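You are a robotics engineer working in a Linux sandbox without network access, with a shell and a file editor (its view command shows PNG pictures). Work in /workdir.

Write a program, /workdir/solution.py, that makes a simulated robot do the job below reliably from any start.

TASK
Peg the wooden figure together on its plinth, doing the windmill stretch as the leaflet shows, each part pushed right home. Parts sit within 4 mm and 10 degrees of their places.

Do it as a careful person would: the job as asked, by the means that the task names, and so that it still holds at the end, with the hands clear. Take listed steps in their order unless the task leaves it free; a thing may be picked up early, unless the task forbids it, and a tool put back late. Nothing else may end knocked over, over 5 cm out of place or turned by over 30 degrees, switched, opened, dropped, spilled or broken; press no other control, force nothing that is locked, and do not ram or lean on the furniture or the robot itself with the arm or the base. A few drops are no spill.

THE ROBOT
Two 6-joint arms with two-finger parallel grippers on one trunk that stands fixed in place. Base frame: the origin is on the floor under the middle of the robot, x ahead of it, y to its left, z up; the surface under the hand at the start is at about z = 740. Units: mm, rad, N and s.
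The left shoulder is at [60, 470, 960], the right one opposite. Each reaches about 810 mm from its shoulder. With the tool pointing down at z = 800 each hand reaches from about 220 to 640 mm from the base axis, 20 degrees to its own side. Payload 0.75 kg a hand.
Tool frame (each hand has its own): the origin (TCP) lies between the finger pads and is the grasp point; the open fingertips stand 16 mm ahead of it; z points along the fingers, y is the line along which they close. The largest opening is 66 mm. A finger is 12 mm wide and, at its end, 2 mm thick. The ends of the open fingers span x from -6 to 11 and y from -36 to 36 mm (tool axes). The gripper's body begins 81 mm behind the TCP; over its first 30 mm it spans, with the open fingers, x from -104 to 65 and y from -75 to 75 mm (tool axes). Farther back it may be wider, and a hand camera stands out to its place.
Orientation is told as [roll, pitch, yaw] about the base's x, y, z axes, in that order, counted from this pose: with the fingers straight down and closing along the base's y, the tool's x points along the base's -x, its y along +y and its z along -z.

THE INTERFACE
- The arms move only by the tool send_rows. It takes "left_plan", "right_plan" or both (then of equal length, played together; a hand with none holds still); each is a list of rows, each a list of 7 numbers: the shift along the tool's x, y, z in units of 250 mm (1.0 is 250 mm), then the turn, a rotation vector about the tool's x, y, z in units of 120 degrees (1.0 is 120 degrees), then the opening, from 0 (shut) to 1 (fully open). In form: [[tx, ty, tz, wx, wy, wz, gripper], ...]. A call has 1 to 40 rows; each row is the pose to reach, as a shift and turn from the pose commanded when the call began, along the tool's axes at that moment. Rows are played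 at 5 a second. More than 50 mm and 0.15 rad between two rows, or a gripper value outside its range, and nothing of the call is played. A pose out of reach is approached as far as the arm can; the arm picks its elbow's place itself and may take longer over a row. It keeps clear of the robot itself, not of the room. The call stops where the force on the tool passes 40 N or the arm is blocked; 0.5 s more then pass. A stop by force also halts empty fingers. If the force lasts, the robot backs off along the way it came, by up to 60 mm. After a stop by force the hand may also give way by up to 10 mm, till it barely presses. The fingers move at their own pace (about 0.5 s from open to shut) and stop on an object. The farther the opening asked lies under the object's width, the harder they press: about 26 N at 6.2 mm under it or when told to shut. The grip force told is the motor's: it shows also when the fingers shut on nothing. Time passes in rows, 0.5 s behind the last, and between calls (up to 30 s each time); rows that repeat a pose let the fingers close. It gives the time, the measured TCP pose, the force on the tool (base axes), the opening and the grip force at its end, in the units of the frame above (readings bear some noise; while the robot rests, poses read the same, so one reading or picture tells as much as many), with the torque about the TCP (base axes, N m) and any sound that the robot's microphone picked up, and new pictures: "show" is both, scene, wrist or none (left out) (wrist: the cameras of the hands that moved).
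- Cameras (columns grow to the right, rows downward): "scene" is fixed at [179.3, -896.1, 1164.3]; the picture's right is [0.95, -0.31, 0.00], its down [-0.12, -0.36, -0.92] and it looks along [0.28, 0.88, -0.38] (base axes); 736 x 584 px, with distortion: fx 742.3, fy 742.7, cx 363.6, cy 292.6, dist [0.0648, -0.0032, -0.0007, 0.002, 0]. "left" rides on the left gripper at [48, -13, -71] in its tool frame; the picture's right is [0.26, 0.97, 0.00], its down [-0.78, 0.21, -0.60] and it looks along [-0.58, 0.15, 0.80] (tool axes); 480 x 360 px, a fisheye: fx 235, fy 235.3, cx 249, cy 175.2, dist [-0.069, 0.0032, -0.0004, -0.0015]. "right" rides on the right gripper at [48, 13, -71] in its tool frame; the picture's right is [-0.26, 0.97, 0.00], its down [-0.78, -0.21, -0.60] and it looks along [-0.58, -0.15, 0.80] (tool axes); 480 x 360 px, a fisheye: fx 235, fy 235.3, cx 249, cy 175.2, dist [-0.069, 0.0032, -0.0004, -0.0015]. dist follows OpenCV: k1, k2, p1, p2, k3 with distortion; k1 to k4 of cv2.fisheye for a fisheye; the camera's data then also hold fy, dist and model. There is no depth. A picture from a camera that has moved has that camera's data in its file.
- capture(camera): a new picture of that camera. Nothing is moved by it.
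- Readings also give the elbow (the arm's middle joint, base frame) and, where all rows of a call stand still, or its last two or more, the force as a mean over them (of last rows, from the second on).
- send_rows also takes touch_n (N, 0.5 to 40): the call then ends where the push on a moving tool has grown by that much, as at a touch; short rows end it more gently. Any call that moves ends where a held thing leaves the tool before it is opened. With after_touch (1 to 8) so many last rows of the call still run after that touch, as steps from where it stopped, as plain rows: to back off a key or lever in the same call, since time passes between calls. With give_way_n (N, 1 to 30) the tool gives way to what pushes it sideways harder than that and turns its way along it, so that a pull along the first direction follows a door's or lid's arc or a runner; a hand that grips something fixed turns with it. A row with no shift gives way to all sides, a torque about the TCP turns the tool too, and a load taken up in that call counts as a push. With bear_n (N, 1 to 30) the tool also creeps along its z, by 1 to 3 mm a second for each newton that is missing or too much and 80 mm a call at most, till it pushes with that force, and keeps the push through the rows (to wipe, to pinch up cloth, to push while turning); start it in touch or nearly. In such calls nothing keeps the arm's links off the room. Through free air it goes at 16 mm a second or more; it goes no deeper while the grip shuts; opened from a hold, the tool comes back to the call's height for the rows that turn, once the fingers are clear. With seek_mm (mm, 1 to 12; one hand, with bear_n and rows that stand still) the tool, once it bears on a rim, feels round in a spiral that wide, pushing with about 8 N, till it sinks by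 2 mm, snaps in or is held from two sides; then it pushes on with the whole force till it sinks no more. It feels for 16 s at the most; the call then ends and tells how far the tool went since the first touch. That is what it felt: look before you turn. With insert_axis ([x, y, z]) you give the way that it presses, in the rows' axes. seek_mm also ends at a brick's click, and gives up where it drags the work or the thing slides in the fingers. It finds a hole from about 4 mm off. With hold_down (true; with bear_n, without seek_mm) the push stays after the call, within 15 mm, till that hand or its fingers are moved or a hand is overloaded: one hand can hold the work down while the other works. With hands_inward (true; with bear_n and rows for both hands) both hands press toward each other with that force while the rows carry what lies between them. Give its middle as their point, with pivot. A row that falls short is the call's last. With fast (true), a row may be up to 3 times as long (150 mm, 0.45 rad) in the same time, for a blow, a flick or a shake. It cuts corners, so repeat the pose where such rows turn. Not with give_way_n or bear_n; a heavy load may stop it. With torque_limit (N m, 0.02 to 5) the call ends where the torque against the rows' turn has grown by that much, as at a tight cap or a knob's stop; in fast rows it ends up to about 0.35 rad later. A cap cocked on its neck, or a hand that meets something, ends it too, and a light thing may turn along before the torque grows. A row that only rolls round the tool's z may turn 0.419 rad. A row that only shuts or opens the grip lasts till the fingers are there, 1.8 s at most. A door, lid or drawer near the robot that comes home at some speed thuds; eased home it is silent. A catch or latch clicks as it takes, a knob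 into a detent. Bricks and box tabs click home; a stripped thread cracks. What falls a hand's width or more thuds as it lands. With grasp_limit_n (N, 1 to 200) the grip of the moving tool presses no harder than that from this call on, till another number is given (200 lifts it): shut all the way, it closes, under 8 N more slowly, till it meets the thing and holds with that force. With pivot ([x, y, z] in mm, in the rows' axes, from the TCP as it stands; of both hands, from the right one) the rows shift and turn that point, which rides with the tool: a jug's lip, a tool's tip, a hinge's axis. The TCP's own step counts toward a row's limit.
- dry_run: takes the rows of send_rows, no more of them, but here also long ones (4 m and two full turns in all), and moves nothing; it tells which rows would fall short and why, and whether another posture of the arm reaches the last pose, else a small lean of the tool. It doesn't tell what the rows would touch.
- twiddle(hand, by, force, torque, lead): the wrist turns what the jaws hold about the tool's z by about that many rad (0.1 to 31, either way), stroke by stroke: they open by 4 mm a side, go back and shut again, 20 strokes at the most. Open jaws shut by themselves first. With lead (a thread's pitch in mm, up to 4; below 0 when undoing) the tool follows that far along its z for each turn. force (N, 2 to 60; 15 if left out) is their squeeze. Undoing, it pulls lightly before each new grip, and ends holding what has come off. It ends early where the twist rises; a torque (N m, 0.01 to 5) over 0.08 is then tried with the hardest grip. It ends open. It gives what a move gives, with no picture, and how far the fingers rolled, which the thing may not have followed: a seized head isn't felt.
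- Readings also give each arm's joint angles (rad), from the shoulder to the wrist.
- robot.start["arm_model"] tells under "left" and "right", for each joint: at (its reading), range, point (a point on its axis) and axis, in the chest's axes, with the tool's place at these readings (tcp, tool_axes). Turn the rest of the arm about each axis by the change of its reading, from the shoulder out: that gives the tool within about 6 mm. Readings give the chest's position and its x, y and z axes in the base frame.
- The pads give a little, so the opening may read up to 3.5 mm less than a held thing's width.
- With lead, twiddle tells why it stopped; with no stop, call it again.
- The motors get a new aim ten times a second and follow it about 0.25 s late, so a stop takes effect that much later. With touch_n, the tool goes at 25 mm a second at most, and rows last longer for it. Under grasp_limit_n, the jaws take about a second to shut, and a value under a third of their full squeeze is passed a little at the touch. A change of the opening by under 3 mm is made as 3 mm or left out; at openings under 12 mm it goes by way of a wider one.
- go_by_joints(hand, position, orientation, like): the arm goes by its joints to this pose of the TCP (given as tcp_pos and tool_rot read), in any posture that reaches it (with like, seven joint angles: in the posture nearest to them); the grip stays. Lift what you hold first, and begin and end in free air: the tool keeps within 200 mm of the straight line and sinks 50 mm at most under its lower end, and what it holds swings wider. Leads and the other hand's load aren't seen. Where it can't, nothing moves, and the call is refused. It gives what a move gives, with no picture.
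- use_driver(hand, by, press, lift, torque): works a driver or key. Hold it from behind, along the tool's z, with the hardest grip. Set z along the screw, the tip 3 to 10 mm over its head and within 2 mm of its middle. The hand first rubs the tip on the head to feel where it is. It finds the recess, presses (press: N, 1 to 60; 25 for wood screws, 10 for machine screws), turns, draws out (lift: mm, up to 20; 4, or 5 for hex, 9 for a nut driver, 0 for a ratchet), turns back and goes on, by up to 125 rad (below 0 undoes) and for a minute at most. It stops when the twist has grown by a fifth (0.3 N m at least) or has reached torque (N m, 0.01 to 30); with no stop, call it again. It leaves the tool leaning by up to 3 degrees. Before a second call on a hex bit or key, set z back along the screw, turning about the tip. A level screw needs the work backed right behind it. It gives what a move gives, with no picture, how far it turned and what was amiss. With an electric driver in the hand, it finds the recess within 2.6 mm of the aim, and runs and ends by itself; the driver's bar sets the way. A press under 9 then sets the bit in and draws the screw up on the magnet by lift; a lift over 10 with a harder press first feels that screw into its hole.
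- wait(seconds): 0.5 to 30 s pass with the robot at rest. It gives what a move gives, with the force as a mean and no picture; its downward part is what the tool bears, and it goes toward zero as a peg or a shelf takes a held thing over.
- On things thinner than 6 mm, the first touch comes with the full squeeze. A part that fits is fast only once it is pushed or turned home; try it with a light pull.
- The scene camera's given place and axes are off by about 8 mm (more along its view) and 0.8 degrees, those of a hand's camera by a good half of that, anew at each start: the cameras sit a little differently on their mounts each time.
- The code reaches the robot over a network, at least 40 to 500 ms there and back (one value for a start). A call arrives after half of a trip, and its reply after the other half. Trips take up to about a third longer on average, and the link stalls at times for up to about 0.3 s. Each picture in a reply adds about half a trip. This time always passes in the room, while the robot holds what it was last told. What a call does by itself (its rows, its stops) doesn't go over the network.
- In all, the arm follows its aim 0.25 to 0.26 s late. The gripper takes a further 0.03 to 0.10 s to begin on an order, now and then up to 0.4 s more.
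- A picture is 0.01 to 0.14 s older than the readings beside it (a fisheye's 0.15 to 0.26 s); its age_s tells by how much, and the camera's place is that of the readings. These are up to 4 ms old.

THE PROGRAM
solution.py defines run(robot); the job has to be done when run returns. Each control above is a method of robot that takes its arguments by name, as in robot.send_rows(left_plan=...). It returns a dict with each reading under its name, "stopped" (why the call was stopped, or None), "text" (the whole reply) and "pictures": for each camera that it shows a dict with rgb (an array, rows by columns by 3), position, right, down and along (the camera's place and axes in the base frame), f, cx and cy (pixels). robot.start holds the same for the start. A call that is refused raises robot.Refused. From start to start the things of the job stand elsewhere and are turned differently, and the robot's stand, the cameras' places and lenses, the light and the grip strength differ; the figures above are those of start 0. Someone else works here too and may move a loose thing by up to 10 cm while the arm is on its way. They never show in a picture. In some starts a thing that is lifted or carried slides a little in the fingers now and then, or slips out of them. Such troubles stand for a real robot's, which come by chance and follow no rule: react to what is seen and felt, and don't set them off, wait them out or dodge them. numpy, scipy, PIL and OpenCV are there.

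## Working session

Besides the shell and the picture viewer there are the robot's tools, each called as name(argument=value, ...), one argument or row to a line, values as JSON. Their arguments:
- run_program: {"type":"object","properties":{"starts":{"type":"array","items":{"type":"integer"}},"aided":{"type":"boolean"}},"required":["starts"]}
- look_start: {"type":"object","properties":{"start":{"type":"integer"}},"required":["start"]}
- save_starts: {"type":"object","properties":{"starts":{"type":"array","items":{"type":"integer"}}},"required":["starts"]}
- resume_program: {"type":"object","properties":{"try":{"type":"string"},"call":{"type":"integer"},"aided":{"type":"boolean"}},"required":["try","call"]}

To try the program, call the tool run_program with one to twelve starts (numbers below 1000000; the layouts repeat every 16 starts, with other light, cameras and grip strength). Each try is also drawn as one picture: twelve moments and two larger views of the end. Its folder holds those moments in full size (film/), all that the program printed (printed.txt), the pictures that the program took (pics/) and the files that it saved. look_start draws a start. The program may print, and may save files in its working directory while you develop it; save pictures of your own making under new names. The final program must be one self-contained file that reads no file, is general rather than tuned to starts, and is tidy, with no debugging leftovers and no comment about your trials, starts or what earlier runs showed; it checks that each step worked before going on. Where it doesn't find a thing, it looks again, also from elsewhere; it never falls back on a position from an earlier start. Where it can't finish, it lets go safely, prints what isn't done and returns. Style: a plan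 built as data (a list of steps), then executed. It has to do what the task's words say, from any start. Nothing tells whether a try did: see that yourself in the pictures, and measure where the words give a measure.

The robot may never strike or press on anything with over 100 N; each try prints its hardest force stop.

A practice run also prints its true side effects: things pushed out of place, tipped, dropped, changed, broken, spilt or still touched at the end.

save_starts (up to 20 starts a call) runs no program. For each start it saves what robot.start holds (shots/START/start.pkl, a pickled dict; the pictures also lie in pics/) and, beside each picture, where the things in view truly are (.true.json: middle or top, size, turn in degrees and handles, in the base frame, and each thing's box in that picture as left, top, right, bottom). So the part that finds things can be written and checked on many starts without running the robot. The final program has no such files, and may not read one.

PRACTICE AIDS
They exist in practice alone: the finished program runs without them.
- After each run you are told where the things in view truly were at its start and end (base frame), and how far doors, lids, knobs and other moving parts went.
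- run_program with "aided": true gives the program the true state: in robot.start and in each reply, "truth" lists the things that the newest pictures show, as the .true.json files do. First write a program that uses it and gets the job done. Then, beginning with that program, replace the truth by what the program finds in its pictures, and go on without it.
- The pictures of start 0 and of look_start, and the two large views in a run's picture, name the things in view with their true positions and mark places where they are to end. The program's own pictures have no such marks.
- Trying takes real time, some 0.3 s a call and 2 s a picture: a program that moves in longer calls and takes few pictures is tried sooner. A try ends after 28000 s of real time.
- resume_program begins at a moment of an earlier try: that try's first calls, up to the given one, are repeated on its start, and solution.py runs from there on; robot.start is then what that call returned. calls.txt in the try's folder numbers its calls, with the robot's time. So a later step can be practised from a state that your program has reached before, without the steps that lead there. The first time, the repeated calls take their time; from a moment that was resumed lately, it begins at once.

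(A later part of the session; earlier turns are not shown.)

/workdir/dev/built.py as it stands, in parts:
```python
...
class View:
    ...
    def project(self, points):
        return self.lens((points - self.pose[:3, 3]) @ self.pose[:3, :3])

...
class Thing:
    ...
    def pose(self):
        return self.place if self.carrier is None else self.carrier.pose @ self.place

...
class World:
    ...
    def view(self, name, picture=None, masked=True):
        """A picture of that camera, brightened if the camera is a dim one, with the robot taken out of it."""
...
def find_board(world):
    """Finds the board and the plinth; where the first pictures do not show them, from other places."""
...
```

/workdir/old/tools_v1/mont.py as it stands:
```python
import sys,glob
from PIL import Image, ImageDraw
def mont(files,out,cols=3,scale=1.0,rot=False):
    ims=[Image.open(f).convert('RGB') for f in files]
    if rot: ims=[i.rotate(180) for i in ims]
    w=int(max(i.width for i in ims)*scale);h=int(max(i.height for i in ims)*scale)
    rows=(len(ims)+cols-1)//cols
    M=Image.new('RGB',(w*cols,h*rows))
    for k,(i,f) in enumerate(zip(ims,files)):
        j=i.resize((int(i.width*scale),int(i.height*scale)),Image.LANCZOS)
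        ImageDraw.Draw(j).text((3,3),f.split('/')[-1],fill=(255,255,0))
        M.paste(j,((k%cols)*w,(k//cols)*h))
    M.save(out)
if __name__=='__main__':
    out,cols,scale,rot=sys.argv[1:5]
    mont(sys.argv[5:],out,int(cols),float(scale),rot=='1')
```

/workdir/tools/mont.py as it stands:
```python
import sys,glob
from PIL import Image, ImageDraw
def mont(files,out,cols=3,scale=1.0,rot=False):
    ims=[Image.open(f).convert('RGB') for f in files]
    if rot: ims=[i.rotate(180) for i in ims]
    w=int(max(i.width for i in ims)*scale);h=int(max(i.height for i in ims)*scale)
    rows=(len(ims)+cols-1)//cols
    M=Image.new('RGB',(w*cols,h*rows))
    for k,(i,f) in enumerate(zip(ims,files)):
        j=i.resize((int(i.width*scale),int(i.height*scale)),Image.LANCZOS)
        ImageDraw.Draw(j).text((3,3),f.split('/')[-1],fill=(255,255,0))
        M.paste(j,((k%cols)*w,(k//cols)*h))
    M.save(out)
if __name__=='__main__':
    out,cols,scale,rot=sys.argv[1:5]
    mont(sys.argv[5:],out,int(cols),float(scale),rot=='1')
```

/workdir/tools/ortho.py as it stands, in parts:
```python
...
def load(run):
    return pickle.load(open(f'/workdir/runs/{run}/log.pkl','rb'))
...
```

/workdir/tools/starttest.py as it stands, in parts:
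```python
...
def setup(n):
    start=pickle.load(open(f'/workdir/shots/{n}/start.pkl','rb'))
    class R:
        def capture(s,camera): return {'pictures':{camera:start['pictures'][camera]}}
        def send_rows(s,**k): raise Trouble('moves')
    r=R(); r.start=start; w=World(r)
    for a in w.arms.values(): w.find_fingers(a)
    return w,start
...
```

View /tmp/m.png

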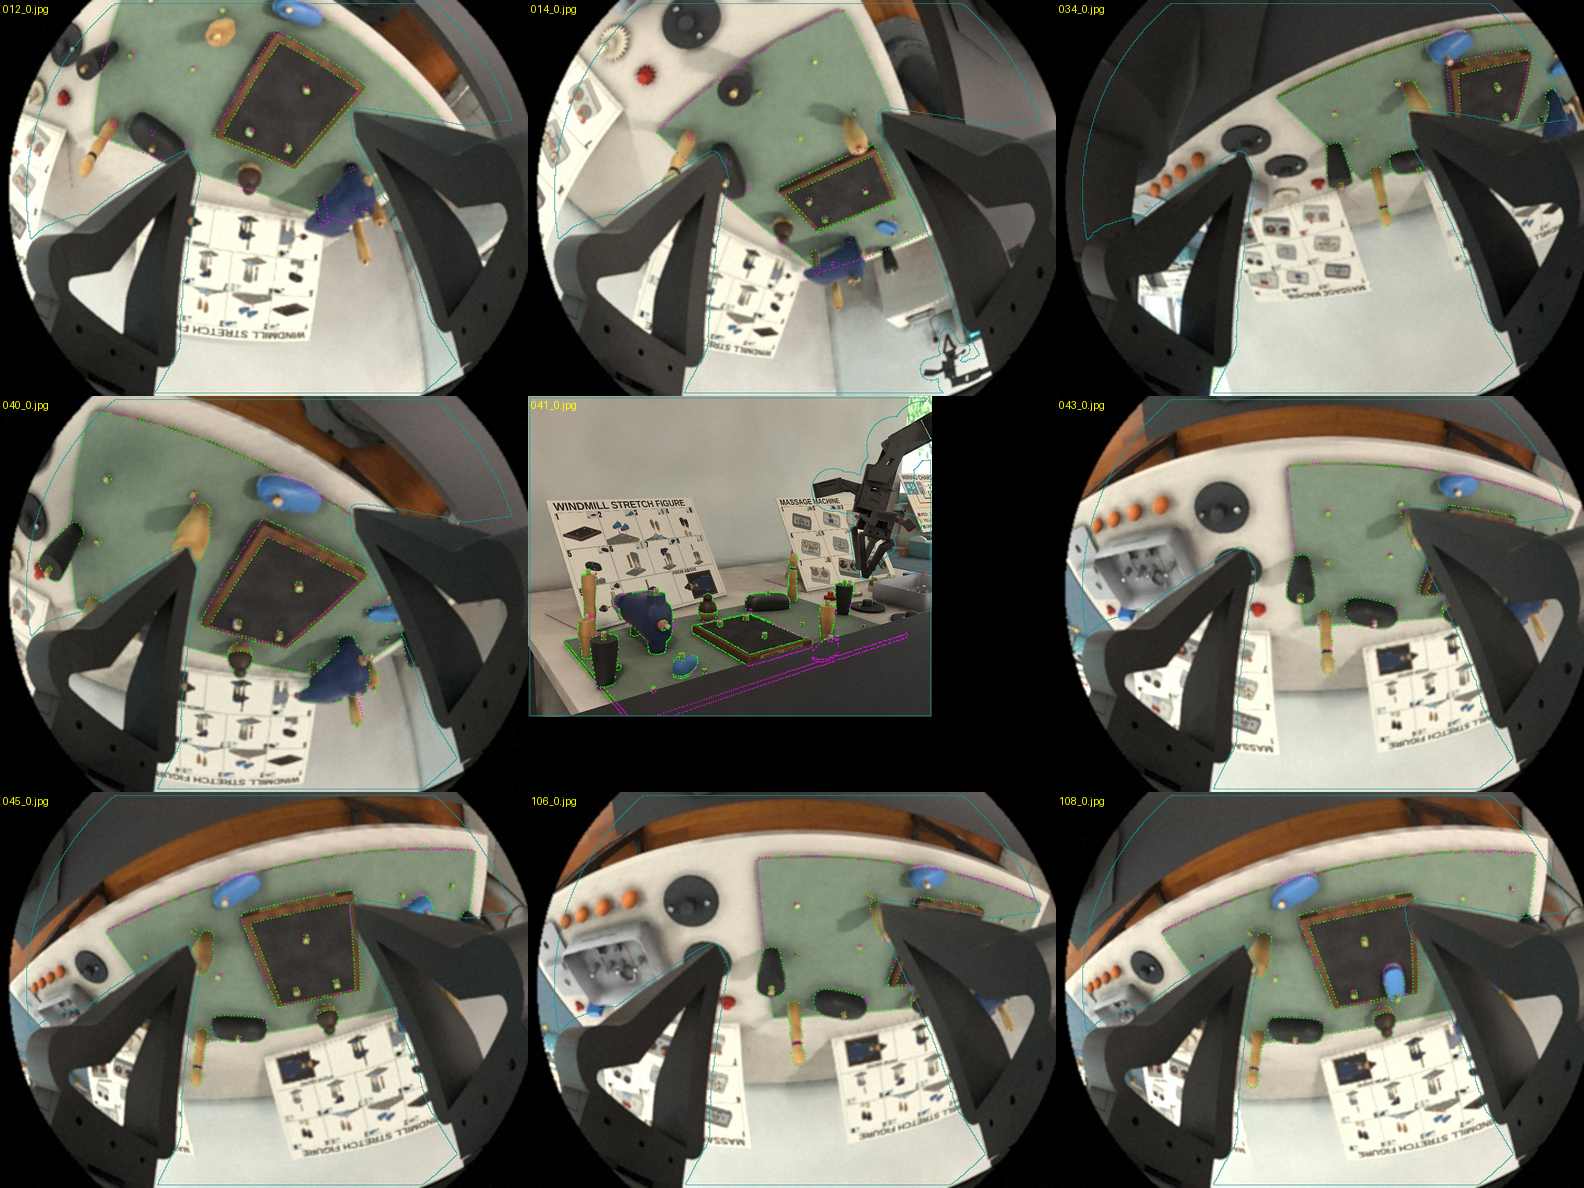

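```bash
cd /workdir && cat tools/starttest.py | head -40; ls shots | wc -l; ls shots/1000 shots/1000/pics; python3 - <<'E'
import pickle,glob,numpy as np
np.set_printoptions(precision=0,suppress=True)
P=[]
for f in sorted(glob.glob('/workdir/shots/*/start.pkl')):
    s=pickle.load(open(f,'rb')); p=s['pictures']['scene']; P.append((int(f.split('/')[-2]),*p['position']))
P=np.array(P); print(len(P)); print(P[np.argsort(P[:,1])][:60:2]); print(np.percentile(P[:,1:],[0,10,25,50,75,90,100],axis=0))
print(pickle.load(open('/workdir/runs/063_start210/log.pkl','rb'))[0][2]['pictures']['scene']['position'])
E
```

```text
"""starttest.py STARTS: first registration and the first routes on saved starts."""
import sys,pickle,time,json; sys.path[:0]=['/workdir/dev']
from harness import *
ORIG=[(410,-125),(510,-125),(410,-175),(510,-125),(460,-125),(460,25),(510,-75),(460,-75),(460,-175),(460,-75),(460,-75),(410,-175),(460,-75),(410,-175),(410,-125),(460,-125)]
def setup(n):
    start=pickle.load(open(f'/workdir/shots/{n}/start.pkl','rb'))
    class R:
        def capture(s,camera): return {'pictures':{camera:start['pictures'][camera]}}
        def send_rows(s,**k): raise Trouble('moves')
    r=R(); r.start=start; w=World(r)
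    for a in w.arms.values(): w.find_fingers(a)
    return w,start
if __name__=='__main__':
  for n in sys.argv[1:] or sorted(os.listdir('/workdir/shots'),key=int):
    w,start=setup(n)
    views=[w.view(name,start['pictures'].get(name)) for name in w.cameras]
    fit,pose=guess_board(views)
    try: find_board(w)
    except Trouble as e: print(n,e,fit,pose[:2,3]); continue
    P=w.plinth.pose
    print(n,'fit %.2f'%fit,'plinth %.2f'%w.seen(w.plinth)[0],np.round(P[:2,3]-ORIG[int(n)%16]),'yaw %.0f'%np.degrees(np.arctan2(P[1,0],P[0,0])),
          [(np.round(a.pose[:3,3]),np.round(room_of(w,a,a.q[None]))) for a in w.arms.values()],flush=True)
177
shots/1000:
pics
start.pkl

shots/1000/pics:
000_left.json
000_left.png
000_left.true.json
000_right.json
000_right.png
000_right.true.json
000_scene.json
000_scene.png
000_scene.true.json
177
[[ 2066.  -473.   554.  1230.]
 [    7.  -374. -1160.  1470.]
 [ 1044.  -275.   372.  1208.]
 [ 2002.  -236.   242.  1118.]
 [ 2075.  -222. -1116.  1241.]
 [ 1010.  -213.   290.  1080.]
 [ 2068.  -204.   488.  1116.]
 [ 2059.  -203.   468.  1113.]
 [ 1076.  -194.   418.  1291.]
 [ 2077.  -182.   376.  1065.]
 [ 1059.  -170.   374.  1288.]
 [ 2055.  -148.   481.  1278.]
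 [ 1023.  -146.   411.  1243.]
 [ 2049.  -130.   356.  1080.]
 [ 2035.  -115.   489.  1136.]
 [ 2078.  -110.   508.  1260.]
 [ 1038.  -109.   519.  1239.]
 [ 2051.  -106. -1014.  1263.]
 [  163.  -102.   935.  1340.]
 [ 2030.   -98.   527.  1238.]
 [ 1057.   -93.   350.  1204.]
 [   13.   -63. -1162.  1335.]
 [ 2044.   -58. -1053.  1277.]
 [ 2067.   -48. -1099.  1137.]
 [ 2020.   -37.  -833.  1262.]
 [ 1071.   -22.  -763.  1218.]
 [ 1026.   -11.   467.  1122.]
 [ 1067.    -7.  -916.  1132.]
 [ 2029.     9.  -810.  1253.]
 [ 2001.    22. -1483.  1119.]]
[[ -473. -1822.  1053.]
 [ -184. -1133.  1087.]
 [  -58.  -899.  1131.]
 [  114.   242.  1199.]
 [  242.   648.  1253.]
 [  309.   780.  1298.]
 [  513.  1093.  1470.]]
[-207.  305. 1053.]
```

```bash
cd /workdir && cat > tools/standtest.py <<'E'
import sys,pickle,glob; sys.path[:0]=['/workdir/dev','/workdir/tools']
from starttest import *
from mont import mont
out=[]
for n in sys.argv[1:]:
    w,start=setup(n); find_board(w)
    v=w.view('scene',start['pictures']['scene'])
    im=np.array(start['pictures']['scene']['rgb'])
    edge=cv2.morphologyEx(v.clear,cv2.MORPH_GRADIENT,np.ones((2,2)))>0; im[edge]=(0,255,255)
    for (x,z),c in (((190,840),(255,0,0)),((190,740),(255,255,0))):
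        p=np.array([(x,y,z) for y in range(-700,701,20)],float); p=p[(p-v.pose[:3,3])@v.pose[:3,2]>50]
        for u in v.project(p): cv2.circle(im,tuple(np.rint(u).astype(int).tolist()),1,c,-1)
    cv2.imwrite('/tmp/st_%s.png'%n,im[...,::-1]); out.append('/tmp/st_%s.png'%n); print(n,v.pose[:3,3])
mont(out,'/tmp/m.png',3,0.7)
E
python3 tools/standtest.py 2002 1010 2068 2077 2049 1044 2066 1026 2075
```

```text
2002 [-237.9  240.7 1110.6]
1010 [-214.6  289.8 1076.5]
2068 [-205.7  490.1 1119.4]
2077 [-181.   377.  1064.1]
2049 [-130.7  357.9 1077. ]
1044 [-273.8  371.8 1204. ]
2066 [-474.6  555.6 1232.7]
1026 [ -11.4  466.5 1123.9]
2075 [ -223.2 -1119.2  1245.3]
```

View /tmp/m.png

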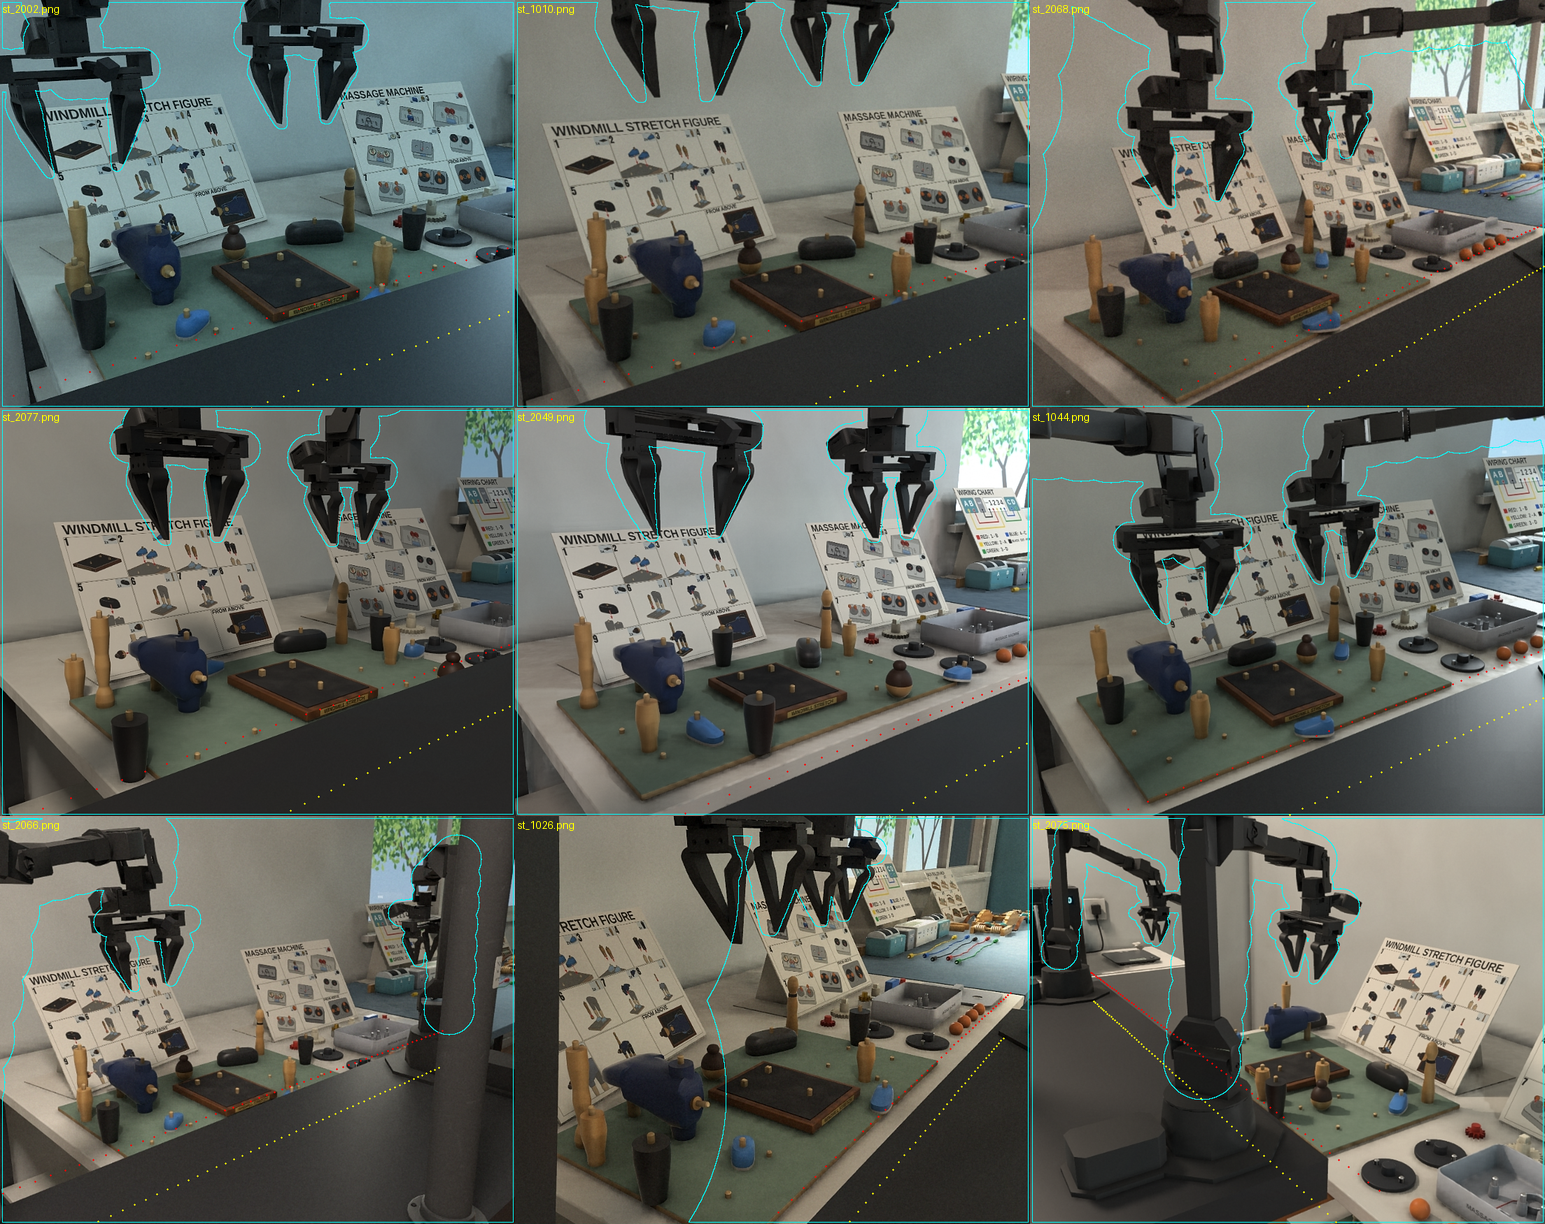

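```bash
cd /workdir && sed -n 1,198p dev/arm.py
```

```text
from belief import *

# ---------------------------------------------------------------- the arms

UPPER_ARM, UPPER_ARM_BEND, FOREARM, HAND_LENGTH = 305.85, 0.196, 300.0, 199.74
FULL_OPENING, EMPTY = 66.0, 3.0
JOINT_SIGNS = {'left': np.array([-1, 1, 1, -1, 1, -1]), 'right': np.ones(6)}
# One posture family, kept off the straight elbow and the straight wrist.
JOINT_LOW, JOINT_HIGH = np.array([[-2.9, -1.3, 0.58, -2.85, 0.25, -2.9], [2.9, 1.15, 2.85, 2.85, 2.05, 2.9]])
# How far friction lets each joint trail its aim.
PLAY = np.array([0.002, 0.018, 0.007, 0.0025, 0.003, 0.003])
# How hard each joint pushes, in N mm for each radian that it trails.
STIFFNESS = np.array([130, 250, 300, 38, 85, 10]) * 1000.0
# The weight moment, in N m, above which the shoulder hardly lifts.
LIFT_LIMIT = 11.3


def linkage(q):
    """Tool frame, elbow, wrist and joint axes for joint angles, counted from the shoulder."""
    q = np.moveaxis(np.asarray(q, float), -1, 0)
    waist = rot_z(q[0])
    elbow = (waist @ rot_y(q[1] + UPPER_ARM_BEND))[..., 2] * UPPER_ARM
    forearm = waist @ rot_y(q[1] + q[2]) @ rot_z(q[3])
    wrist = elbow + forearm[..., 2] * FOREARM
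    R = forearm @ rot_y(q[4]) @ rot_z(q[5])
    axes = [waist[..., 2], waist[..., 1], waist[..., 1], forearm[..., 2], forearm[..., 1], R[..., 2]]
    return frame(wrist + R[..., 2] * HAND_LENGTH, R), elbow, wrist, axes


def linkage_angles(tool):
    """The joint angles that give these tool frames, counted from the shoulder; NaN out of reach."""
    x, y, z = np.moveaxis(tool[..., :3, 3] - tool[..., :3, 2] * HAND_LENGTH, -1, 0)
    far = np.sqrt(x * x + y * y + z * z)
    with np.errstate(invalid='ignore'):
        rise = np.arccos((UPPER_ARM ** 2 + far ** 2 - FOREARM ** 2) / (2 * UPPER_ARM * far))
        bend = np.arccos((far ** 2 - UPPER_ARM ** 2 - FOREARM ** 2) / (2 * UPPER_ARM * FOREARM))
    waist, shoulder = np.arctan2(y, x), np.arctan2(np.hypot(x, y), z) - rise - UPPER_ARM_BEND
    elbow = bend + UPPER_ARM_BEND
    M = np.swapaxes(rot_z(waist) @ rot_y(shoulder + elbow), -1, -2) @ tool[..., :3, :3]
    return np.stack([waist, shoulder, elbow, np.arctan2(M[..., 1, 2], M[..., 0, 2]),
                     np.arccos(np.clip(M[..., 2, 2], -1, 1)), np.arctan2(M[..., 2, 1], -M[..., 2, 0])], -1)


def joint_slopes(q):
    """How each joint nudges the tool."""
    tool, elbow, wrist, axes = linkage(q)
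    points = np.array([np.zeros(3), np.zeros(3), elbow, elbow, wrist, wrist])
    return np.c_[np.cross(axes, tool[:3, 3] - points), axes].T


def joint_margin(q):
    """How far the joints stay inside their range; negative outside it or out of reach."""
    return np.nan_to_num(np.minimum(q - JOINT_LOW, JOINT_HIGH - q), nan=-9).min(-1)


def overload(q, kind):
    """By how much the arm's weight, with such a part in the hand, passes what the shoulder lifts."""
    mass, slope = MASSES.get(kind, 0.05), q[..., 1] + q[..., 2]
    hand = np.sin(slope) * np.cos(q[..., 4]) + np.cos(slope) * np.sin(q[..., 4]) * np.cos(q[..., 3])
    moment = ((2.275 + mass) * UPPER_ARM * np.sin(q[..., 1] + UPPER_ARM_BEND) + (1.416 + mass) * FOREARM * np.sin(slope)
              + (0.428 + mass) * HAND_LENGTH * hand)
    return np.maximum(0, 9.81e-3 * moment - LIFT_LIMIT)


def stride(a, b):
    """The way from one frame to another, in millimetres of shift and radians of turn."""
    step = gap(b, a)
    return np.linalg.norm(step[:3]), np.linalg.norm(step[3:])


def subdivided(path, mm, rad):
    """The joint path after its first point, in steps of at most this much shift and turn of the tool."""
    steps = []
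    for a, b in zip(path[:-1], path[1:]):
        tools = linkage(np.linspace(a, b, 7))[0]
        shift, angle = 6 * np.max([stride(*pair) for pair in zip(tools[:-1], tools[1:])], 0)
        count = int(np.ceil(max(shift / mm, angle / rad, np.abs(b - a).max() / (1.5 * rad), 1e-6)))
        steps.extend(np.linspace(a, b, count + 1)[1:])
    return np.array(steps)


def balls_in(x, y, z, radius):
    """Balls that fill a box."""
    spans = [np.linspace(a + radius, b - radius, int(np.ceil((b - a - 2 * radius) / (1.3 * radius))) + 1)
             for a, b in (x, y, z)]
    centres = np.stack(np.meshgrid(*spans), -1).reshape(-1, 3)
    return np.c_[centres, np.full(len(centres), 1.15 * radius)]


def thinned(points, spacing):
    return points[np.unique(np.rint(points / spacing), axis=0, return_index=True)[1]]


PALM = np.concatenate([balls_in((-24, 26), (-76, 76), (-100, -74), 13),
                       balls_in((24, 64), (-24, 24), (-90, -68), 11),
                       balls_in((-104, 20), (-24, 24), (-137, -89), 24),
                       balls_in((-32, 32), (-32, 32), (-225, -120), 32)])
FINGER = thinned(SHAPES['finger +'].points, 7)


def hand_balls(opening):
    finger = np.c_[FINGER + (0, opening / 2, 0), np.zeros(len(FINGER))]
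    return np.concatenate([PALM, finger, finger * (1, -1, 1, 1)])


class Arm:
    """An arm with what is known of its errors: joint zeros, the shoulder's shift and lean, and a local rest."""

    LASTING = np.array([0.02, 0.02, 0.02, 0.045, 0.045, 0.045, 6, 6, 6, 0.008, 0.008])
    LOCAL = doubt(0.8, 0.002)

    def __init__(self, belief, hand, start):
        self.belief, self.hand = belief, hand
        self.side = 1 if hand == 'left' else -1
        self.shoulder = start['chest position'] + np.array(start['arm_model'][hand]['point'][1])
        self.errors, self.slack = np.zeros(17), np.zeros(6)
        self.slots = belief.enrol(self, np.r_[self.LASTING, self.LOCAL])
        self.fingers = [Thing(belief, kind, np.eye(4), carrier=self) for kind in ('finger +', 'finger -')]
        self.q, self.parked, self.opening_asked = None, None, FULL_OPENING
        # The part in the fingers, and what it still stands on.
        self.held = self.taken_from = None
        self.read(start)
        told = shifted(linkage(self.q)[0], self.shoulder)
        self.camera = Thing(belief, 'camera', inverse(told) @ told_pose(start['pictures'][hand]), doubt(3, 0.007), self)

    def read(self, reply):
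        """Takes in the readings; the finer position reading makes up for the rounding of the joint angles."""
        q = np.delete(reply[self.hand + '_joint angles'], 2) * JOINT_SIGNS[self.hand]
        miss = reply[self.hand + '_tcp_pos'] - self.shoulder - linkage(q)[0][:3, 3]
        J = joint_slopes(q)[:3]
        q = q + J.T @ np.linalg.solve(J @ J.T + 150 ** 2 * np.eye(3), miss)
        if self.q is not None:
            shift, angle = stride(linkage(self.q)[0], linkage(q)[0])
            share = np.exp(-(shift + 200 * angle) / 150)
            self.errors[11:] *= share
            self.belief.fade(slice(self.slots.stop - 6, self.slots.stop), share,
                             self.LOCAL * np.sqrt(1.02 - share ** 2))
        self.q, self.opening = q, reply[self.hand + '_gripper_width']
        self.force = np.array(reply.get(self.hand + '_mean force', reply[self.hand + '_wrist_force']))
        for finger, side in zip(self.fingers, (1, -1)):
            finger.place = frame([0, side * self.opening / 2, 0])
        self.correct(0)

    def correct(self, step):
        self.errors += step
        self.base = frame(self.shoulder + self.errors[6:9], turn([*self.errors[9:11], 0]))
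        self.pose = self.pose_at(self.q)

    def jacobian(self):
        J = np.zeros((6, len(self.belief.covariance)))
        whole = lever(self.pose[:3, 3] - self.base[:3, 3])
        J[:, self.slots] = np.c_[joint_slopes(self.q + self.errors[:6]), whole[:, :5], np.eye(6)]
        return J

    def pose_at(self, q):
        return nudged(self.base @ linkage(q + self.errors[:6])[0], self.errors[11:])

    def joints_for(self, tool):
        return linkage_angles(inverse(self.base) @ nudged(tool, -self.errors[11:])) - self.errors[:6]

    def joints_near(self, tool, shoulder, stiffness=15):
        """The posture with this shoulder angle that comes nearest to a tool frame, above all at the load's hole."""
        at = np.zeros(3) if self.held is None else carry(self.held.place, mouth_of(self.held.kind))
        q = np.r_[self.q[0], shoulder, self.q[2:]]
        for _ in range(4):
            pose = self.pose_at(q)
            weights = doubt(1, stiffness)[:, None] * lever(tool[:3, :3] @ at)
            J = weights @ joint_slopes(q + self.errors[:6]) * (1, 0, 1, 1, 1, 1)
            q = q + np.linalg.solve(J.T @ J + 10 ** 2 * np.eye(6), J.T @ weights @ gap(tool, pose))
        return q

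    def balls(self, q, opening):
        """Centres and radii of balls that cover the hand and the links, for each posture."""
        _, elbow, wrist, _ = linkage(q + self.errors[:6])
        t = np.linspace(0, 1, 8)[:, None]
        links = np.concatenate([wrist[:, None] * (1 - t) + elbow[:, None] * t, elbow[:, None] * t], 1)
        hand = hand_balls(opening)
        return (np.concatenate([carry(self.base, links), carry(self.pose_at(q), hand[:, :3])], 1),
                np.r_[np.full(16, 42.0), hand[:, 3]])

    def aims(self, path):
        """The aims that lead the joints along a path in spite of their play, the present aim first."""
        at, aims = self.q, [self.q + self.slack]
        for q in path:
            moves = np.abs(q - at) > 0.0006
            self.slack = np.where(moves, PLAY * np.sign(q - at), self.slack)
            at = np.where(moves, q, at)
            aims.append(at + self.slack)
        return np.array(aims)

    def strain(self, force):
        """How far the joints' aims must lead for the tool to push with this force."""
        return joint_slopes(self.q)[:3].T @ force / STIFFNESS

    def rows(self, start, aims):
        steps = inverse(linkage(start)[0]) @ linkage(aims)[0]
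        return [[*(step[:3, 3] / 250), *(turn_of(step) / np.radians(120)), self.opening_asked / FULL_OPENING]
                for step in steps]
```

```bash
cd /workdir && for r in 213:81 213:142 217:114 220:93 222:138 220:694 223:275; do s=${r%:*}; n=${r#*:}; echo "--- $r"; grep -B14 -m1 "^\[$n\] TROUBLE" runs/063_start$s/notes.txt | grep -v inch | cut -c1-200 | tail -7; done; grep -c "not to be seen in the hand" runs/05[346]*/notes.txt | tr '\n' ' '
```

```text
--- 213:81
[68]    look 61/67 20/26 shoe mid[496.3  65.1 806.1] rel[ 0.6  1.1 20.8  0.4 -1.8  1.5] grip[ 0.1  0.2 -0.6 -0.1 -0.2  0.5] true [502  58 805] yaw1 tilt2 foot787 
[72]    look 60/67 13/24 shoe mid[495.5  63.8 800.2] rel[-0.1 -0.8 14.9  0.1 -0.4  0.5] grip[ 0.1  0.1 -0.8  0.  -0.2  0.4] true [502  57 799] yaw0 tilt0 foot781 
[75]    LOWER [6] -> 8.6 [ 0.3 -0.9] F [ 1.5 -2.9  8.3] shoe mid[495.9  64.3 793.9] rel[ 0.3 -0.9  8.6  0.3  0.3 -0.9] grip[ 0.1  0.1 -0.8  0.  -0.2  0.4]
[76]    LOWER (3, 0, -1.5) -> 8.3 [ 1.1 -1.2] F [-1.4  0.1  0.2] shoe mid[496.6  64.3 793.5] rel[ 1.1 -1.2  8.3 -0.1  0.9 -1.5] grip[ 0.1  0.1 -0.8  0.  -0.2  0.4]
[79]    look 53/59 10/24 shoe mid[494.6  65.5 792.1] rel[-1.3  0.4  6.6  1.   0.5 -0.4] grip[ 0.2  0.2 -2.3 -1.3  0.3  0.4] true [501  58 791] yaw0 tilt1 foot773 
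[79]    PUSH False
[81] TROUBLE the shoe is not to be seen in the hand
--- 213:142
[130]    LOWER [6] -> 9.8 [ 0.8 -0.7] F [-3.4  3.   6.9] shoe mid[496.   64.3 794.9] rel[ 0.8 -0.7  9.8 -0.3 -0.3 -0.5] grip[-0.8 -0.5 -2.6  1.3 -2.2  0.7]
[135]    look 73/84 21/24 shoe mid[494.9  64.9 800.3] rel[-0.6  0.3 14.9  0.7 -0.7  0.5] grip[-0.8 -0.5 -2.7  1.2 -2.   0.7] true [501  58 799] yaw2 tilt2 foot781 
[140]    LOWER [6] -> 9.2 [ 0.4 -0.4] F [-4.2  1.7  4.8] shoe mid[495.2  64.8 794.4] rel[-0.1 -0.1  9.2  0.  -0.2 -0.1] grip[-0.8 -0.5 -2.7  1.2 -2.   0.7]
[142] TROUBLE the shoe is not to be seen in the hand
--- 217:114
[108]    look 69/82 6/6 shoe mid[501.3 -38.1 801.3] rel[-0.   0.7 15.9  0.4  0.2  0.1] grip[ 5.3  0.3 -3.  -0.9 -0.   0.9] true [501 -41 800] yaw0 tilt1 foot782 
[113]    LOWER [6] -> 14.4 [1.4 2.1] F [-0.1 -1.6  0.6] shoe mid[502.  -36.6 799.7] rel[ 0.9  2.4 14.4 -0.1 -0.   0.2] grip[ 5.3  0.3 -3.  -0.9 -0.   0.9]
[114] TROUBLE the shoe is not to be seen in the hand
--- 220:93
[82]    look 50/76 5/20 shoe mid[497.8 -40.  799.2] rel[ 0.1 -0.6 14.5  0.1  0.9 -0.2] grip[-0.3 -0.2 -0.8 -0.5  0.2  0. ] true [502 -42 798] yaw0 tilt1 foot781 
[87]    LOWER [6] -> 8.3 [0.4 1.1] F [-2.5 -2.3  7. ] shoe mid[498.1 -38.9 793. ] rel[ 0.4  1.1  8.3 -0.1 -0.4  0.9] grip[-0.3 -0.2 -0.8 -0.5  0.2  0. ]
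[88]    LOWER (3, 0, -1.5) -> 7.4 [1.2 1.2] F [1.  0.3 0.6] shoe mid[498.9 -39.1 792. ] rel[ 1.2  1.2  7.4 -0.2 -1.2  1.1] grip[-0.3 -0.2 -0.8 -0.5  0.2  0. ]
[91]    look 52/73 2/16 shoe mid[496.8 -39.7 791.6] rel[-1.1  0.2  6.9  0.1 -0.3  0.8] grip[-0.8 -0.  -3.2  0.4 -0.1 -0.6] true [501 -42 791] yaw0 tilt1 foot773 
[91]    PUSH False
[93] TROUBLE the shoe is not to be seen in the hand
--- 222:138
[118]  - bring
[122]    look 55/65 10/39 shoe mid[ 452.1 -164.   818.9] rel[-0.5 -4.4 34.9  0.5  1.8 -0.6] grip[ 0.2 -0.4  0.1  0.6  0.5  0.4] true [ 451 -162  819] yaw0 tilt1 foot801 
[125]    look 53/64 10/35 shoe mid[ 452.9 -157.4  806.2] rel[ 0.5  1.4 22.5 -0.4  3.  -2.4] grip[ 0.2 -0.4  0.1  0.8  0.5  0.4] true [ 452 -155  807] yaw-2 tilt3 foot788 
[128]    look 53/64 12/34 shoe mid[ 451.9 -159.6  804.1] rel[-0.4 -0.8 20.4 -0.6  2.9 -2.8] grip[ 0.2 -0.5  0.1  0.9  0.5  0.4] true [ 451 -157  804] yaw-2 tilt3 foot785 
[132]    look 51/63 11/35 shoe mid[ 452.3 -160.5  798.3] rel[-0.  -0.9 14.6 -0.5  1.6 -1.3] grip[ 0.2 -0.5  0.2  0.9  0.4  0.4] true [ 451 -158  799] yaw-1 tilt1 foot780 
[136]    LOWER [6] -> 9.5 [1.5 1.4] F [-4.5 -2.4  9.2] shoe mid[ 454.2 -159.3  793.5] rel[ 1.5  1.4  9.5  0.8 -0.5  0.8] grip[ 0.2 -0.5  0.2  0.9  0.4  0.4]
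[138] TROUBLE the shoe is not to be seen in the hand
--- 220:694
[679]    look 38/43 hip block mid[ 413.  -276.5  802.1] grip[ 0.1  1.  -1.5 -1.1  1.6  0.5] true [ 414 -277  802] yaw240 tilt1 foot778 
[679]  - bring
[682]    look 34/39 17/24 hip block mid[510.3 -72.3 989.3] rel[-1.2 -0.6 39.3 -0.3  0.5  0.3] grip[ 0.4  1.1 -1.6 -1.1  1.6  0.8] true [515 -74 988] yaw180 tilt2 foot964 
[685]    look 32/38 13/23 hip block mid[511.2 -71.6 970.7] rel[-0.5  0.2 20.7  0.4  0.3 -0.1] grip[ 0.4  1.1 -1.6 -1.1  1.4  0.8] true [516 -73 969] yaw180 tilt1 foot945 
[688]    look 31/39 6/19 hip block mid[511.8 -71.9 966.4] rel[ 0.   0.  16.5  0.4 -0.1 -0. ] grip[ 0.5  1.2 -1.7 -1.2  1.6  0.9] true [516 -73 965] yaw180 tilt2 foot941 
[693]    LOWER [6] -> 11.6 [0.  1.9] F [1.1 1.5 6.8] hip block mid[511.6 -70.2 961.5] rel[ 0.   1.9 11.6 -0.2 -0.8 -0.3] grip[ 0.5  1.2 -1.7 -1.2  1.6  0.9]
[694] TROUBLE the hip block is not to be seen in the hand
--- 223:275
[267]    LOWER [6] -> 7.5 [ 1.1 -0.7] F [-0.6 -1.1 -2. ] thigh mid[515.9 -96.3 904.4] rel[-1.  -0.8  7.5 -0.3 -0.2  0.3] grip[ 0.5  0.4 -0.5 -0.7  1.2 -0.3]
[270]    LOWER (3, 0, -1.5) -> -0.5 [1. 2.] F [-0.1  0.6  2.4] thigh mid[515.1 -94.9 896.4] rel[ 1.5 -1.6 -0.5 -1.6  1.1  1.5] grip[ 0.5  0.4 -0.5 -0.7  1.2 -0.3]
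[273]    look 22/62 4/37 thigh mid[515.8 -95.7 895.9] rel[ 1.1 -1.2 -0.9 -2.4  0.1  1.5] grip[-0.1  1.  -0.9 -1.1  2.2  0.3] true [514 -93 902] yaw20 tilt13 foot857 
[273]    REFIT 0.60
[273]    look 62/73 12/33 thigh mid[513.3 -97.  901.9] rel[  1.8  12.1   6.5  -3.8 -14.8   1.2] grip[  3.5  -0.2 -15.6  -0.5  17.3  -0.3] true [514 -93 902] yaw20 tilt13 foot857 
[273]    PUSH False
[275] TROUBLE the thigh is not to be seen in the hand
runs/053_start1056/notes.txt:0 runs/053_start1068/notes.txt:0 runs/053_start1073/notes.txt:0 runs/053_start163/notes.txt:0 runs/053_start2017/notes.txt:0 runs/053_start2019/notes.txt:0 runs/053_start2024/notes.txt:0 runs/053_start2028/notes.txt:0 runs/053_start2041/notes.txt:0 runs/054_start176/notes.txt:0 runs/054_start178/notes.txt:0 runs/054_start180/notes.txt:0 runs/054_start181/notes.txt:0 runs/054_start183/notes.txt:0 runs/054_start184/notes.txt:0 runs/054_start186/notes.txt:0 runs/054_start187/notes.txt:0 runs/054_start190/notes.txt:0 runs/054_start191/notes.txt:0 runs/056_start191/notes.txt:0 runs/056_start193/notes.txt:0 runs/056_start195/notes.txt:0 runs/056_start198/notes.txt:0 runs/056_start201/notes.txt:0 runs/056_start204/notes.txt:0 runs/056_start207/notes.txt:0 runs/056_start223/notes.txt:0 
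```

```bash
cd /workdir && sed -n '/^\[754\] == take/,/^\[844\] == take/p' runs/063_start217/notes.txt | grep -v inch | cut -c1-215; echo; sed -n '/^\[556\] == take/,/^\[604\] == take/p' runs/063_start223/notes.txt | grep -v inch | cut -c1-215;  echo; sed -n '/^\[515\] == take/,/let go/p' runs/063_start36/notes.txt | grep -v inch | cut -c1-215
```

```text
[754] == take trunk right tilt 55  at (24, 0, 62) t=1189 -> seat
[757]    look 160/187 trunk mid[395.9  47.2 789.7] tilt29.4 true [396  44 789] yaw20 tilt29 foot696 
[759]    look 150/174 trunk mid[395.9  47.2 789.6] tilt29.5 true [396  44 789] yaw20 tilt29 foot696 
[761]    look 128/161 trunk mid[395.8  47.1 789.6] tilt29.5 true [396  44 789] yaw20 tilt29 foot696 
[763]    look 94/132 trunk mid[395.9  47.1 789.5] tilt29.6 true [396  44 789] yaw20 tilt29 foot696 
[766]    look 95/132 trunk mid[395.9  47.5 789.5] grip[ 1.1  0.1 -0.2  0.5  0.1  0.4] true [396  45 789] yaw20 tilt29 foot696 
[766]    holds 64.9 grip [22.8, 22.1]
[771]    look 94/128 trunk mid[396.2  48.2 819.5] grip[ 1.1  0.4  0.3  0.4 -0.3  0.4] true [396  46 819] yaw19 tilt31 foot724 
[771]  - bring
[772]    STOP stopped in row 15 (right hand): the held thing left the tool; the commanded pose is now the measured one
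[772] TROUBLE the right arm stopped: stopped in row 15 (right hand): the held thing left the tool; the commanded pose is now the measured one
[776]    look    BAD shoe:4/53 trunk:0/103
[776] INSPECT
[778]    look    BAD trunk:3/129
[780]    look    BAD trunk:7/128
[782]    look    BAD shoe:4/57 shoe:6/42 trunk:5/111
[782]    REFIT 0.23
[782]    REFIT 0.34
[782]    REFIT 0.76
[782]    REFIT 0.57
[782]    REFIT 0.67
[782]    REFIT 0.79
[782]    REFIT 0.30
[782]    REFIT 0.78
[782]    REFIT 0.08
[782]    judge trunk None
[782]    find trunk 0.61 3 views [443.7  33.2 808.1] tilt 146 true [440  26 799] yaw31 tilt37 foot701
[782]    find trunk 0.58 3 views [436.7  29.9 808.7] tilt 150 true [440  26 799] yaw31 tilt37 foot701
[784]    look    
[784]    find trunk 0.67 4 views [434.7  27.3 807.3] tilt 159 true [440  26 799] yaw31 tilt37 foot701
[787]    look    
[787]    find trunk 0.71 5 views [436.2  30.7 807.6] tilt 149 true [440  26 799] yaw31 tilt37 foot701
[789]    look    BAD shoe:4/43
[789]    find trunk 1.34 6 views [440.8  28.5 799. ] tilt 37 true [440  26 799] yaw31 tilt37 foot701
[789]    plan trunk 36 1 legs 1s
[789] == take trunk right tilt 45 flip at (22, 0, 61) t=1270 -> seat
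[793]    look 99/117 trunk mid[440.4  28.7 800. ] tilt37.4 true [440  26 799] yaw31 tilt37 foot701 
[795]    look 106/122 trunk mid[440.4  28.8 800.1] tilt37.4 true [440  26 799] yaw31 tilt37 foot701 
[797]    look 89/111 trunk mid[440.4  28.9 799.9] tilt37.4 true [440  26 799] yaw31 tilt37 foot701 
[799]    look 81/114 trunk mid[440.4  29.  799.5] tilt37.3 true [440  27 798] yaw31 tilt37 foot701 
[801]    look 53/104 trunk mid[440.4  29.1 799.5] tilt37.3 true [440  26 799] yaw31 tilt37 foot701 
[803]    look 56/119 trunk mid[440.4  29.1 799.4] tilt37.2 true [440  27 798] yaw31 tilt37 foot701 
[805]    look 74/110 trunk mid[440.5  29.2 799.4] tilt37.2 true [440  26 799] yaw31 tilt37 foot701 
[808]    look 91/106 trunk mid[441.3  29.4 799.6] grip[ 1.4 -0.  -0.9  0.8  0.4  0. ] true [441  26 799] yaw31 tilt37 foot701 
[808]    holds 64.9 grip [21.6, 22.3]
[813]    look 92/109 trunk mid[440.1  29.6 827.1] grip[ 1.3 -0.2 -1.   0.9  0.3  0. ] true [440  26 826] yaw31 tilt38 foot728 
[813]  - bring
[814]    STOP stopped in row 5 (right hand): the arm was blocked; the commanded pose is now the measured one
[814] TROUBLE the right arm stopped: stopped in row 5 (right hand): the arm was blocked; the commanded pose is now the measured one
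[819] PUT AWAY
[819]  - bring
[823]    look 66/103 58/72 trunk mid[ 474.4 -269.7  821.2] rel[-22.7  -1.5  33.5   7.4   0.3  -2. ] grip[-0.9 -1.2 -7.1 -0.  -7.   1.1] true [ 475 -273  821] yaw199 tilt37 foot721 
[826]    look 83/103 57/66 trunk mid[ 474.4 -273.5  801.7] rel[-4.9 -0.2 11.5 -0.1  1.   0.3] grip[-0.3 -0.2 -8.2 -0.6 -7.9  0.2] true [ 475 -276  801] yaw201 tilt29 foot709 
[829]    look 82/100 55/68 trunk mid[ 476.  -272.9  803.2] rel[-6.5  0.9 11.6 -0.6 -0.1  0.3] grip[-0.3 -0.  -8.5 -0.6 -8.1  0.1] true [ 477 -275  803] yaw200 tilt28 foot711 
[831]    look 82/99 56/68 trunk mid[ 476.1 -272.8  803.2] rel[-6.7  0.8 11.6 -0.5 -0.1  0.3] grip[-0.3  0.1 -8.6 -0.6 -8.2  0.1] true [ 477 -275  803] yaw200 tilt28 foot711 
[834]    STOP stopped in row 3 (right hand): the force on the tool changed by as much as was asked; the commanded pose now lies on the row's line, as far along as the tool got
[834]  - let go
[839]    plinth [ 0.2 -0.1  0.3  0.  -0.   0. ] true [460 -75 763] yaw0 tilt0 foot749
[842]    look 97/124 73/96 trunk mid[ 478.4 -270.4  789.2] rel[-4.  -0.5 -1.1  0.9  0.  -0.2] true [ 478 -273  789] yaw200 tilt29 foot696 
[844]    look    
[844] == take trunk right tilt 25 flip at (23, 0, 64) t=1383 -> seat

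[556] == take trunk right tilt 45  at (25, 0, 63) t=953 -> seat
[559]    look 150/190 trunk mid[414.7  -7.6 788. ] tilt29.6 true [416  -5 789] yaw-1 tilt29 foot696 
[561]    look 141/193 trunk mid[414.6  -7.6 788.1] tilt29.6 true [416  -5 789] yaw-1 tilt29 foot696 
[563]    look 122/168 trunk mid[414.7  -7.6 788. ] tilt29.6 true [416  -5 789] yaw-1 tilt29 foot696 
[565]    look 23/118 trunk mid[414.8  -7.5 788. ] tilt29.6 true [416  -4 789] yaw0 tilt29 foot696 
[565]    REFIT 0.57
[565]    look 76/119 trunk mid[415.7  -5.5 788.3] tilt28.6 true [416  -4 789] yaw0 tilt29 foot696 
[567]    look 45/124 trunk mid[415.7  -5.8 788.3] tilt28.6 true [416  -5 789] yaw0 tilt29 foot696 
[567]    REFIT 0.56
[567]    look 79/127 trunk mid[415.8  -6.  788.2] tilt29.0 true [416  -5 789] yaw0 tilt29 foot696 
[569]    look 31/119 trunk mid[415.7  -5.8 788.1] tilt29.1 true [416  -4 789] yaw0 tilt29 foot696 
[569]    REFIT 0.53
[569]    look 71/119 trunk mid[415.9  -5.  788.2] tilt28.5 true [416  -4 789] yaw0 tilt29 foot696 
[571]    look 70/122 trunk mid[415.8  -5.  788.1] tilt28.7 true [416  -3 789] yaw0 tilt29 foot696 
[574]    look 70/123 trunk mid[416.2  -4.3 788.3] grip[-0.1  1.1 -1.8  0.3  0.2 -0.4] true [416  -3 789] yaw0 tilt29 foot696 
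[574]    holds 65.5 grip [20.4, 20.8]
[579]    look 69/123 trunk mid[416.7  -2.4 823.5] grip[-0.4  1.1 -1.7  0.3  0.  -0.5] true [417  -1 824] yaw-1 tilt30 foot728 
[579]  - bring
[582]    look 17/134 0/4 trunk mid[ 456.5 -128.2  986.5] rel[-1.1  0.3 30.9  4.4 -0.4 -0.2] grip[ 0.8  1.3  1.4  0.   4.1 -0.3] true [ 433 -127  970] yaw1 tilt139 foot868 
[582]    REFIT 0.18
[582] TROUBLE the trunk is not to be seen in the hand
[587] PUT AWAY
[587]  - bring
[590]    look 25/140 0/8 trunk mid[ 555.1 -304.4  830.3] rel[-18.6   6.   38.6   0.2  -3.4   1.5] grip[ 0.4  1.3 -0.3 -1.9  4.2  0.8] true [ 533 -300  820] yaw1 tilt140 foot719 
[590]    REFIT 0.19
[593]    look 16/138 1/12 trunk mid[ 560.4 -307.1  808.4] rel[-4.6  1.6 22.8  1.4 -0.5 -0.3] grip[ 0.3  1.2  0.1 -1.8  4.2  0.5] true [ 533 -303  801] yaw1 tilt158 foot715 
[593]    REFIT 0.17
[594]    STOP stopped in row 3 (right hand): the force on the tool changed by as much as was asked; the commanded pose now lies on the row's line, as far along as the tool got
[594]  - let go
[599]    plinth [ 0.7 -0.2  0.3  0.  -0.  -0. ] true [ 460 -125  763] yaw0 tilt0 foot749
[602]    look 11/142 1/17 trunk mid[ 562.6 -300.6  805.7] rel[ 3.5  4.3 18.5 -3.3  1.8  2. ] true [ 537 -303  795] yaw1 tilt163 foot714 
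[604]    look    
[604] == take trunk right tilt 25  at (26, 0, 66) t=1050 -> seat

[515] == take trunk right tilt 45  at (25, 0, 63) t=752 -> seat
[518]    look 125/175 trunk mid[395.2  -7.1 789.2] tilt29.4 true [397 -10 789] yaw0 tilt29 foot696 
[520]    look 131/183 trunk mid[395.2  -7.1 789.3] tilt29.4 true [397 -10 789] yaw0 tilt29 foot696 
[522]    look 127/171 trunk mid[395.2  -7.  789.1] tilt29.5 true [397 -10 789] yaw0 tilt29 foot696 
[524]    look 122/164 trunk mid[395.2  -7.  789. ] tilt29.4 true [397 -10 789] yaw0 tilt29 foot696 
[526]    look 102/141 trunk mid[395.3  -7.  788.9] tilt29.5 true [398 -10 789] yaw0 tilt29 foot696 
[528]    look 58/152 trunk mid[395.3  -6.9 788.9] tilt29.5 true [398 -10 789] yaw0 tilt29 foot696 
[528]    REFIT 0.68
[528]    look 109/143 trunk mid[395.3  -5.8 788.7] tilt29.5 true [398 -10 789] yaw0 tilt29 foot696 
[531]    look 102/139 trunk mid[395.6  -5.2 788.7] grip[-1.5 -0.1  0.9  0.5 -0.1 -0.5] true [398  -9 789] yaw0 tilt29 foot696 
[531]    holds 64.1 grip [23.3, 22.9]
[536]    look 106/139 trunk mid[394.3  -8.1 810.3] grip[-1.5  0.   0.8  0.5  0.  -0.4] true [396 -12 810] yaw0 tilt30 foot716 
[536]  - bring
[539]    look 24/137 2/88 trunk mid[ 449.5 -123.  1003.5] rel[-2.9 -0.3 43.6 -0.4 -1.1 -0.5] grip[-2.6 -0.2 -1.1  0.6 -0.2 -0.3] true [ 452 -127  996] yaw0 tilt21 foot911 
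[539]    REFIT 0.61
[539]    look 90/133 46/77 trunk mid[ 450.  -122.8  996.3] rel[-20.1  -0.5  53.2  19.2  -0.9  -0.3] grip[  2.5   0.  -20.2   1.   19.7  -0.3] true [ 452 -127  996] yaw0 tilt21 foot911 
[542]    look 29/132 17/71 trunk mid[ 456.1 -121.3  985.1] rel[-1.9 -1.4 29.2  5.2  2.8 -2.2] grip[  2.4   0.1 -20.1   1.   19.8  -0.2] true [ 457 -125  983] yaw-2 tilt12 foot906 
[542]    REFIT 0.66
[542]    look 78/131 64/79 trunk mid[ 455.7 -121.7  983.7] rel[-8.1 -1.8 33.1 11.6  3.1 -2.7] grip[  1.9  -0.4 -27.7   1.4  26.2  -0.5] true [ 457 -125  983] yaw-2 tilt12 foot906 
[545]    look 77/132 69/80 trunk mid[ 454.  -119.   980.6] rel[-2.1  1.3 23.3  3.3  2.6 -2.5] grip[  1.6  -0.5 -28.1   1.4  26.6  -0.6] true [ 455 -122  980] yaw-2 tilt4 foot915 
[548]    look 76/131 83/90 trunk mid[ 453.1 -120.8  981.3] rel[-0.3  0.7 22.   0.6  1.3 -2.3] grip[  1.5  -0.7 -28.3   1.6  26.9  -0.6] true [ 454 -124  981] yaw-2 tilt1 foot921 
[552]    look 72/130 74/86 trunk mid[ 452.7 -120.8  973.9] rel[ 0.   0.5 14.1 -0.1  0.3 -0.5] grip[  1.4  -0.8 -28.5   1.6  27.1  -0.7] true [ 454 -124  973] yaw0 tilt0 foot915 
[553]    LOWER [6] -> 7.3 [0.1 0. ] F [-2.  -1.1  0.2] trunk mid[ 453.2 -121.4  967.1] rel[-0.1 -0.3  7.7  0.5 -0.2  0.5] grip[  1.4  -0.8 -28.5   1.6  27.1  -0.7]
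[556]    LOWER (3, 0, -1.5) -> 0.1 [0.2 0.6] F [-0.8  0.   2.4] trunk mid[ 453.6 -121.3  960. ] rel[-0.4 -0.8  1.1  1.2 -0.4  1.8] grip[  1.4  -0.8 -28.5   1.6  27.1  -0.7]
[559]    look 78/134 74/82 trunk mid[ 453.8 -121.9  960.1] rel[ 0.9 -1.5  0.4  0.1 -0.5  1.9] grip[  1.5  -0.7 -27.2   1.5  26.   -0.7] true [ 455 -125  960] yaw2 tilt1 foot901 
[559]    PUSH True
[559]  - let go
```

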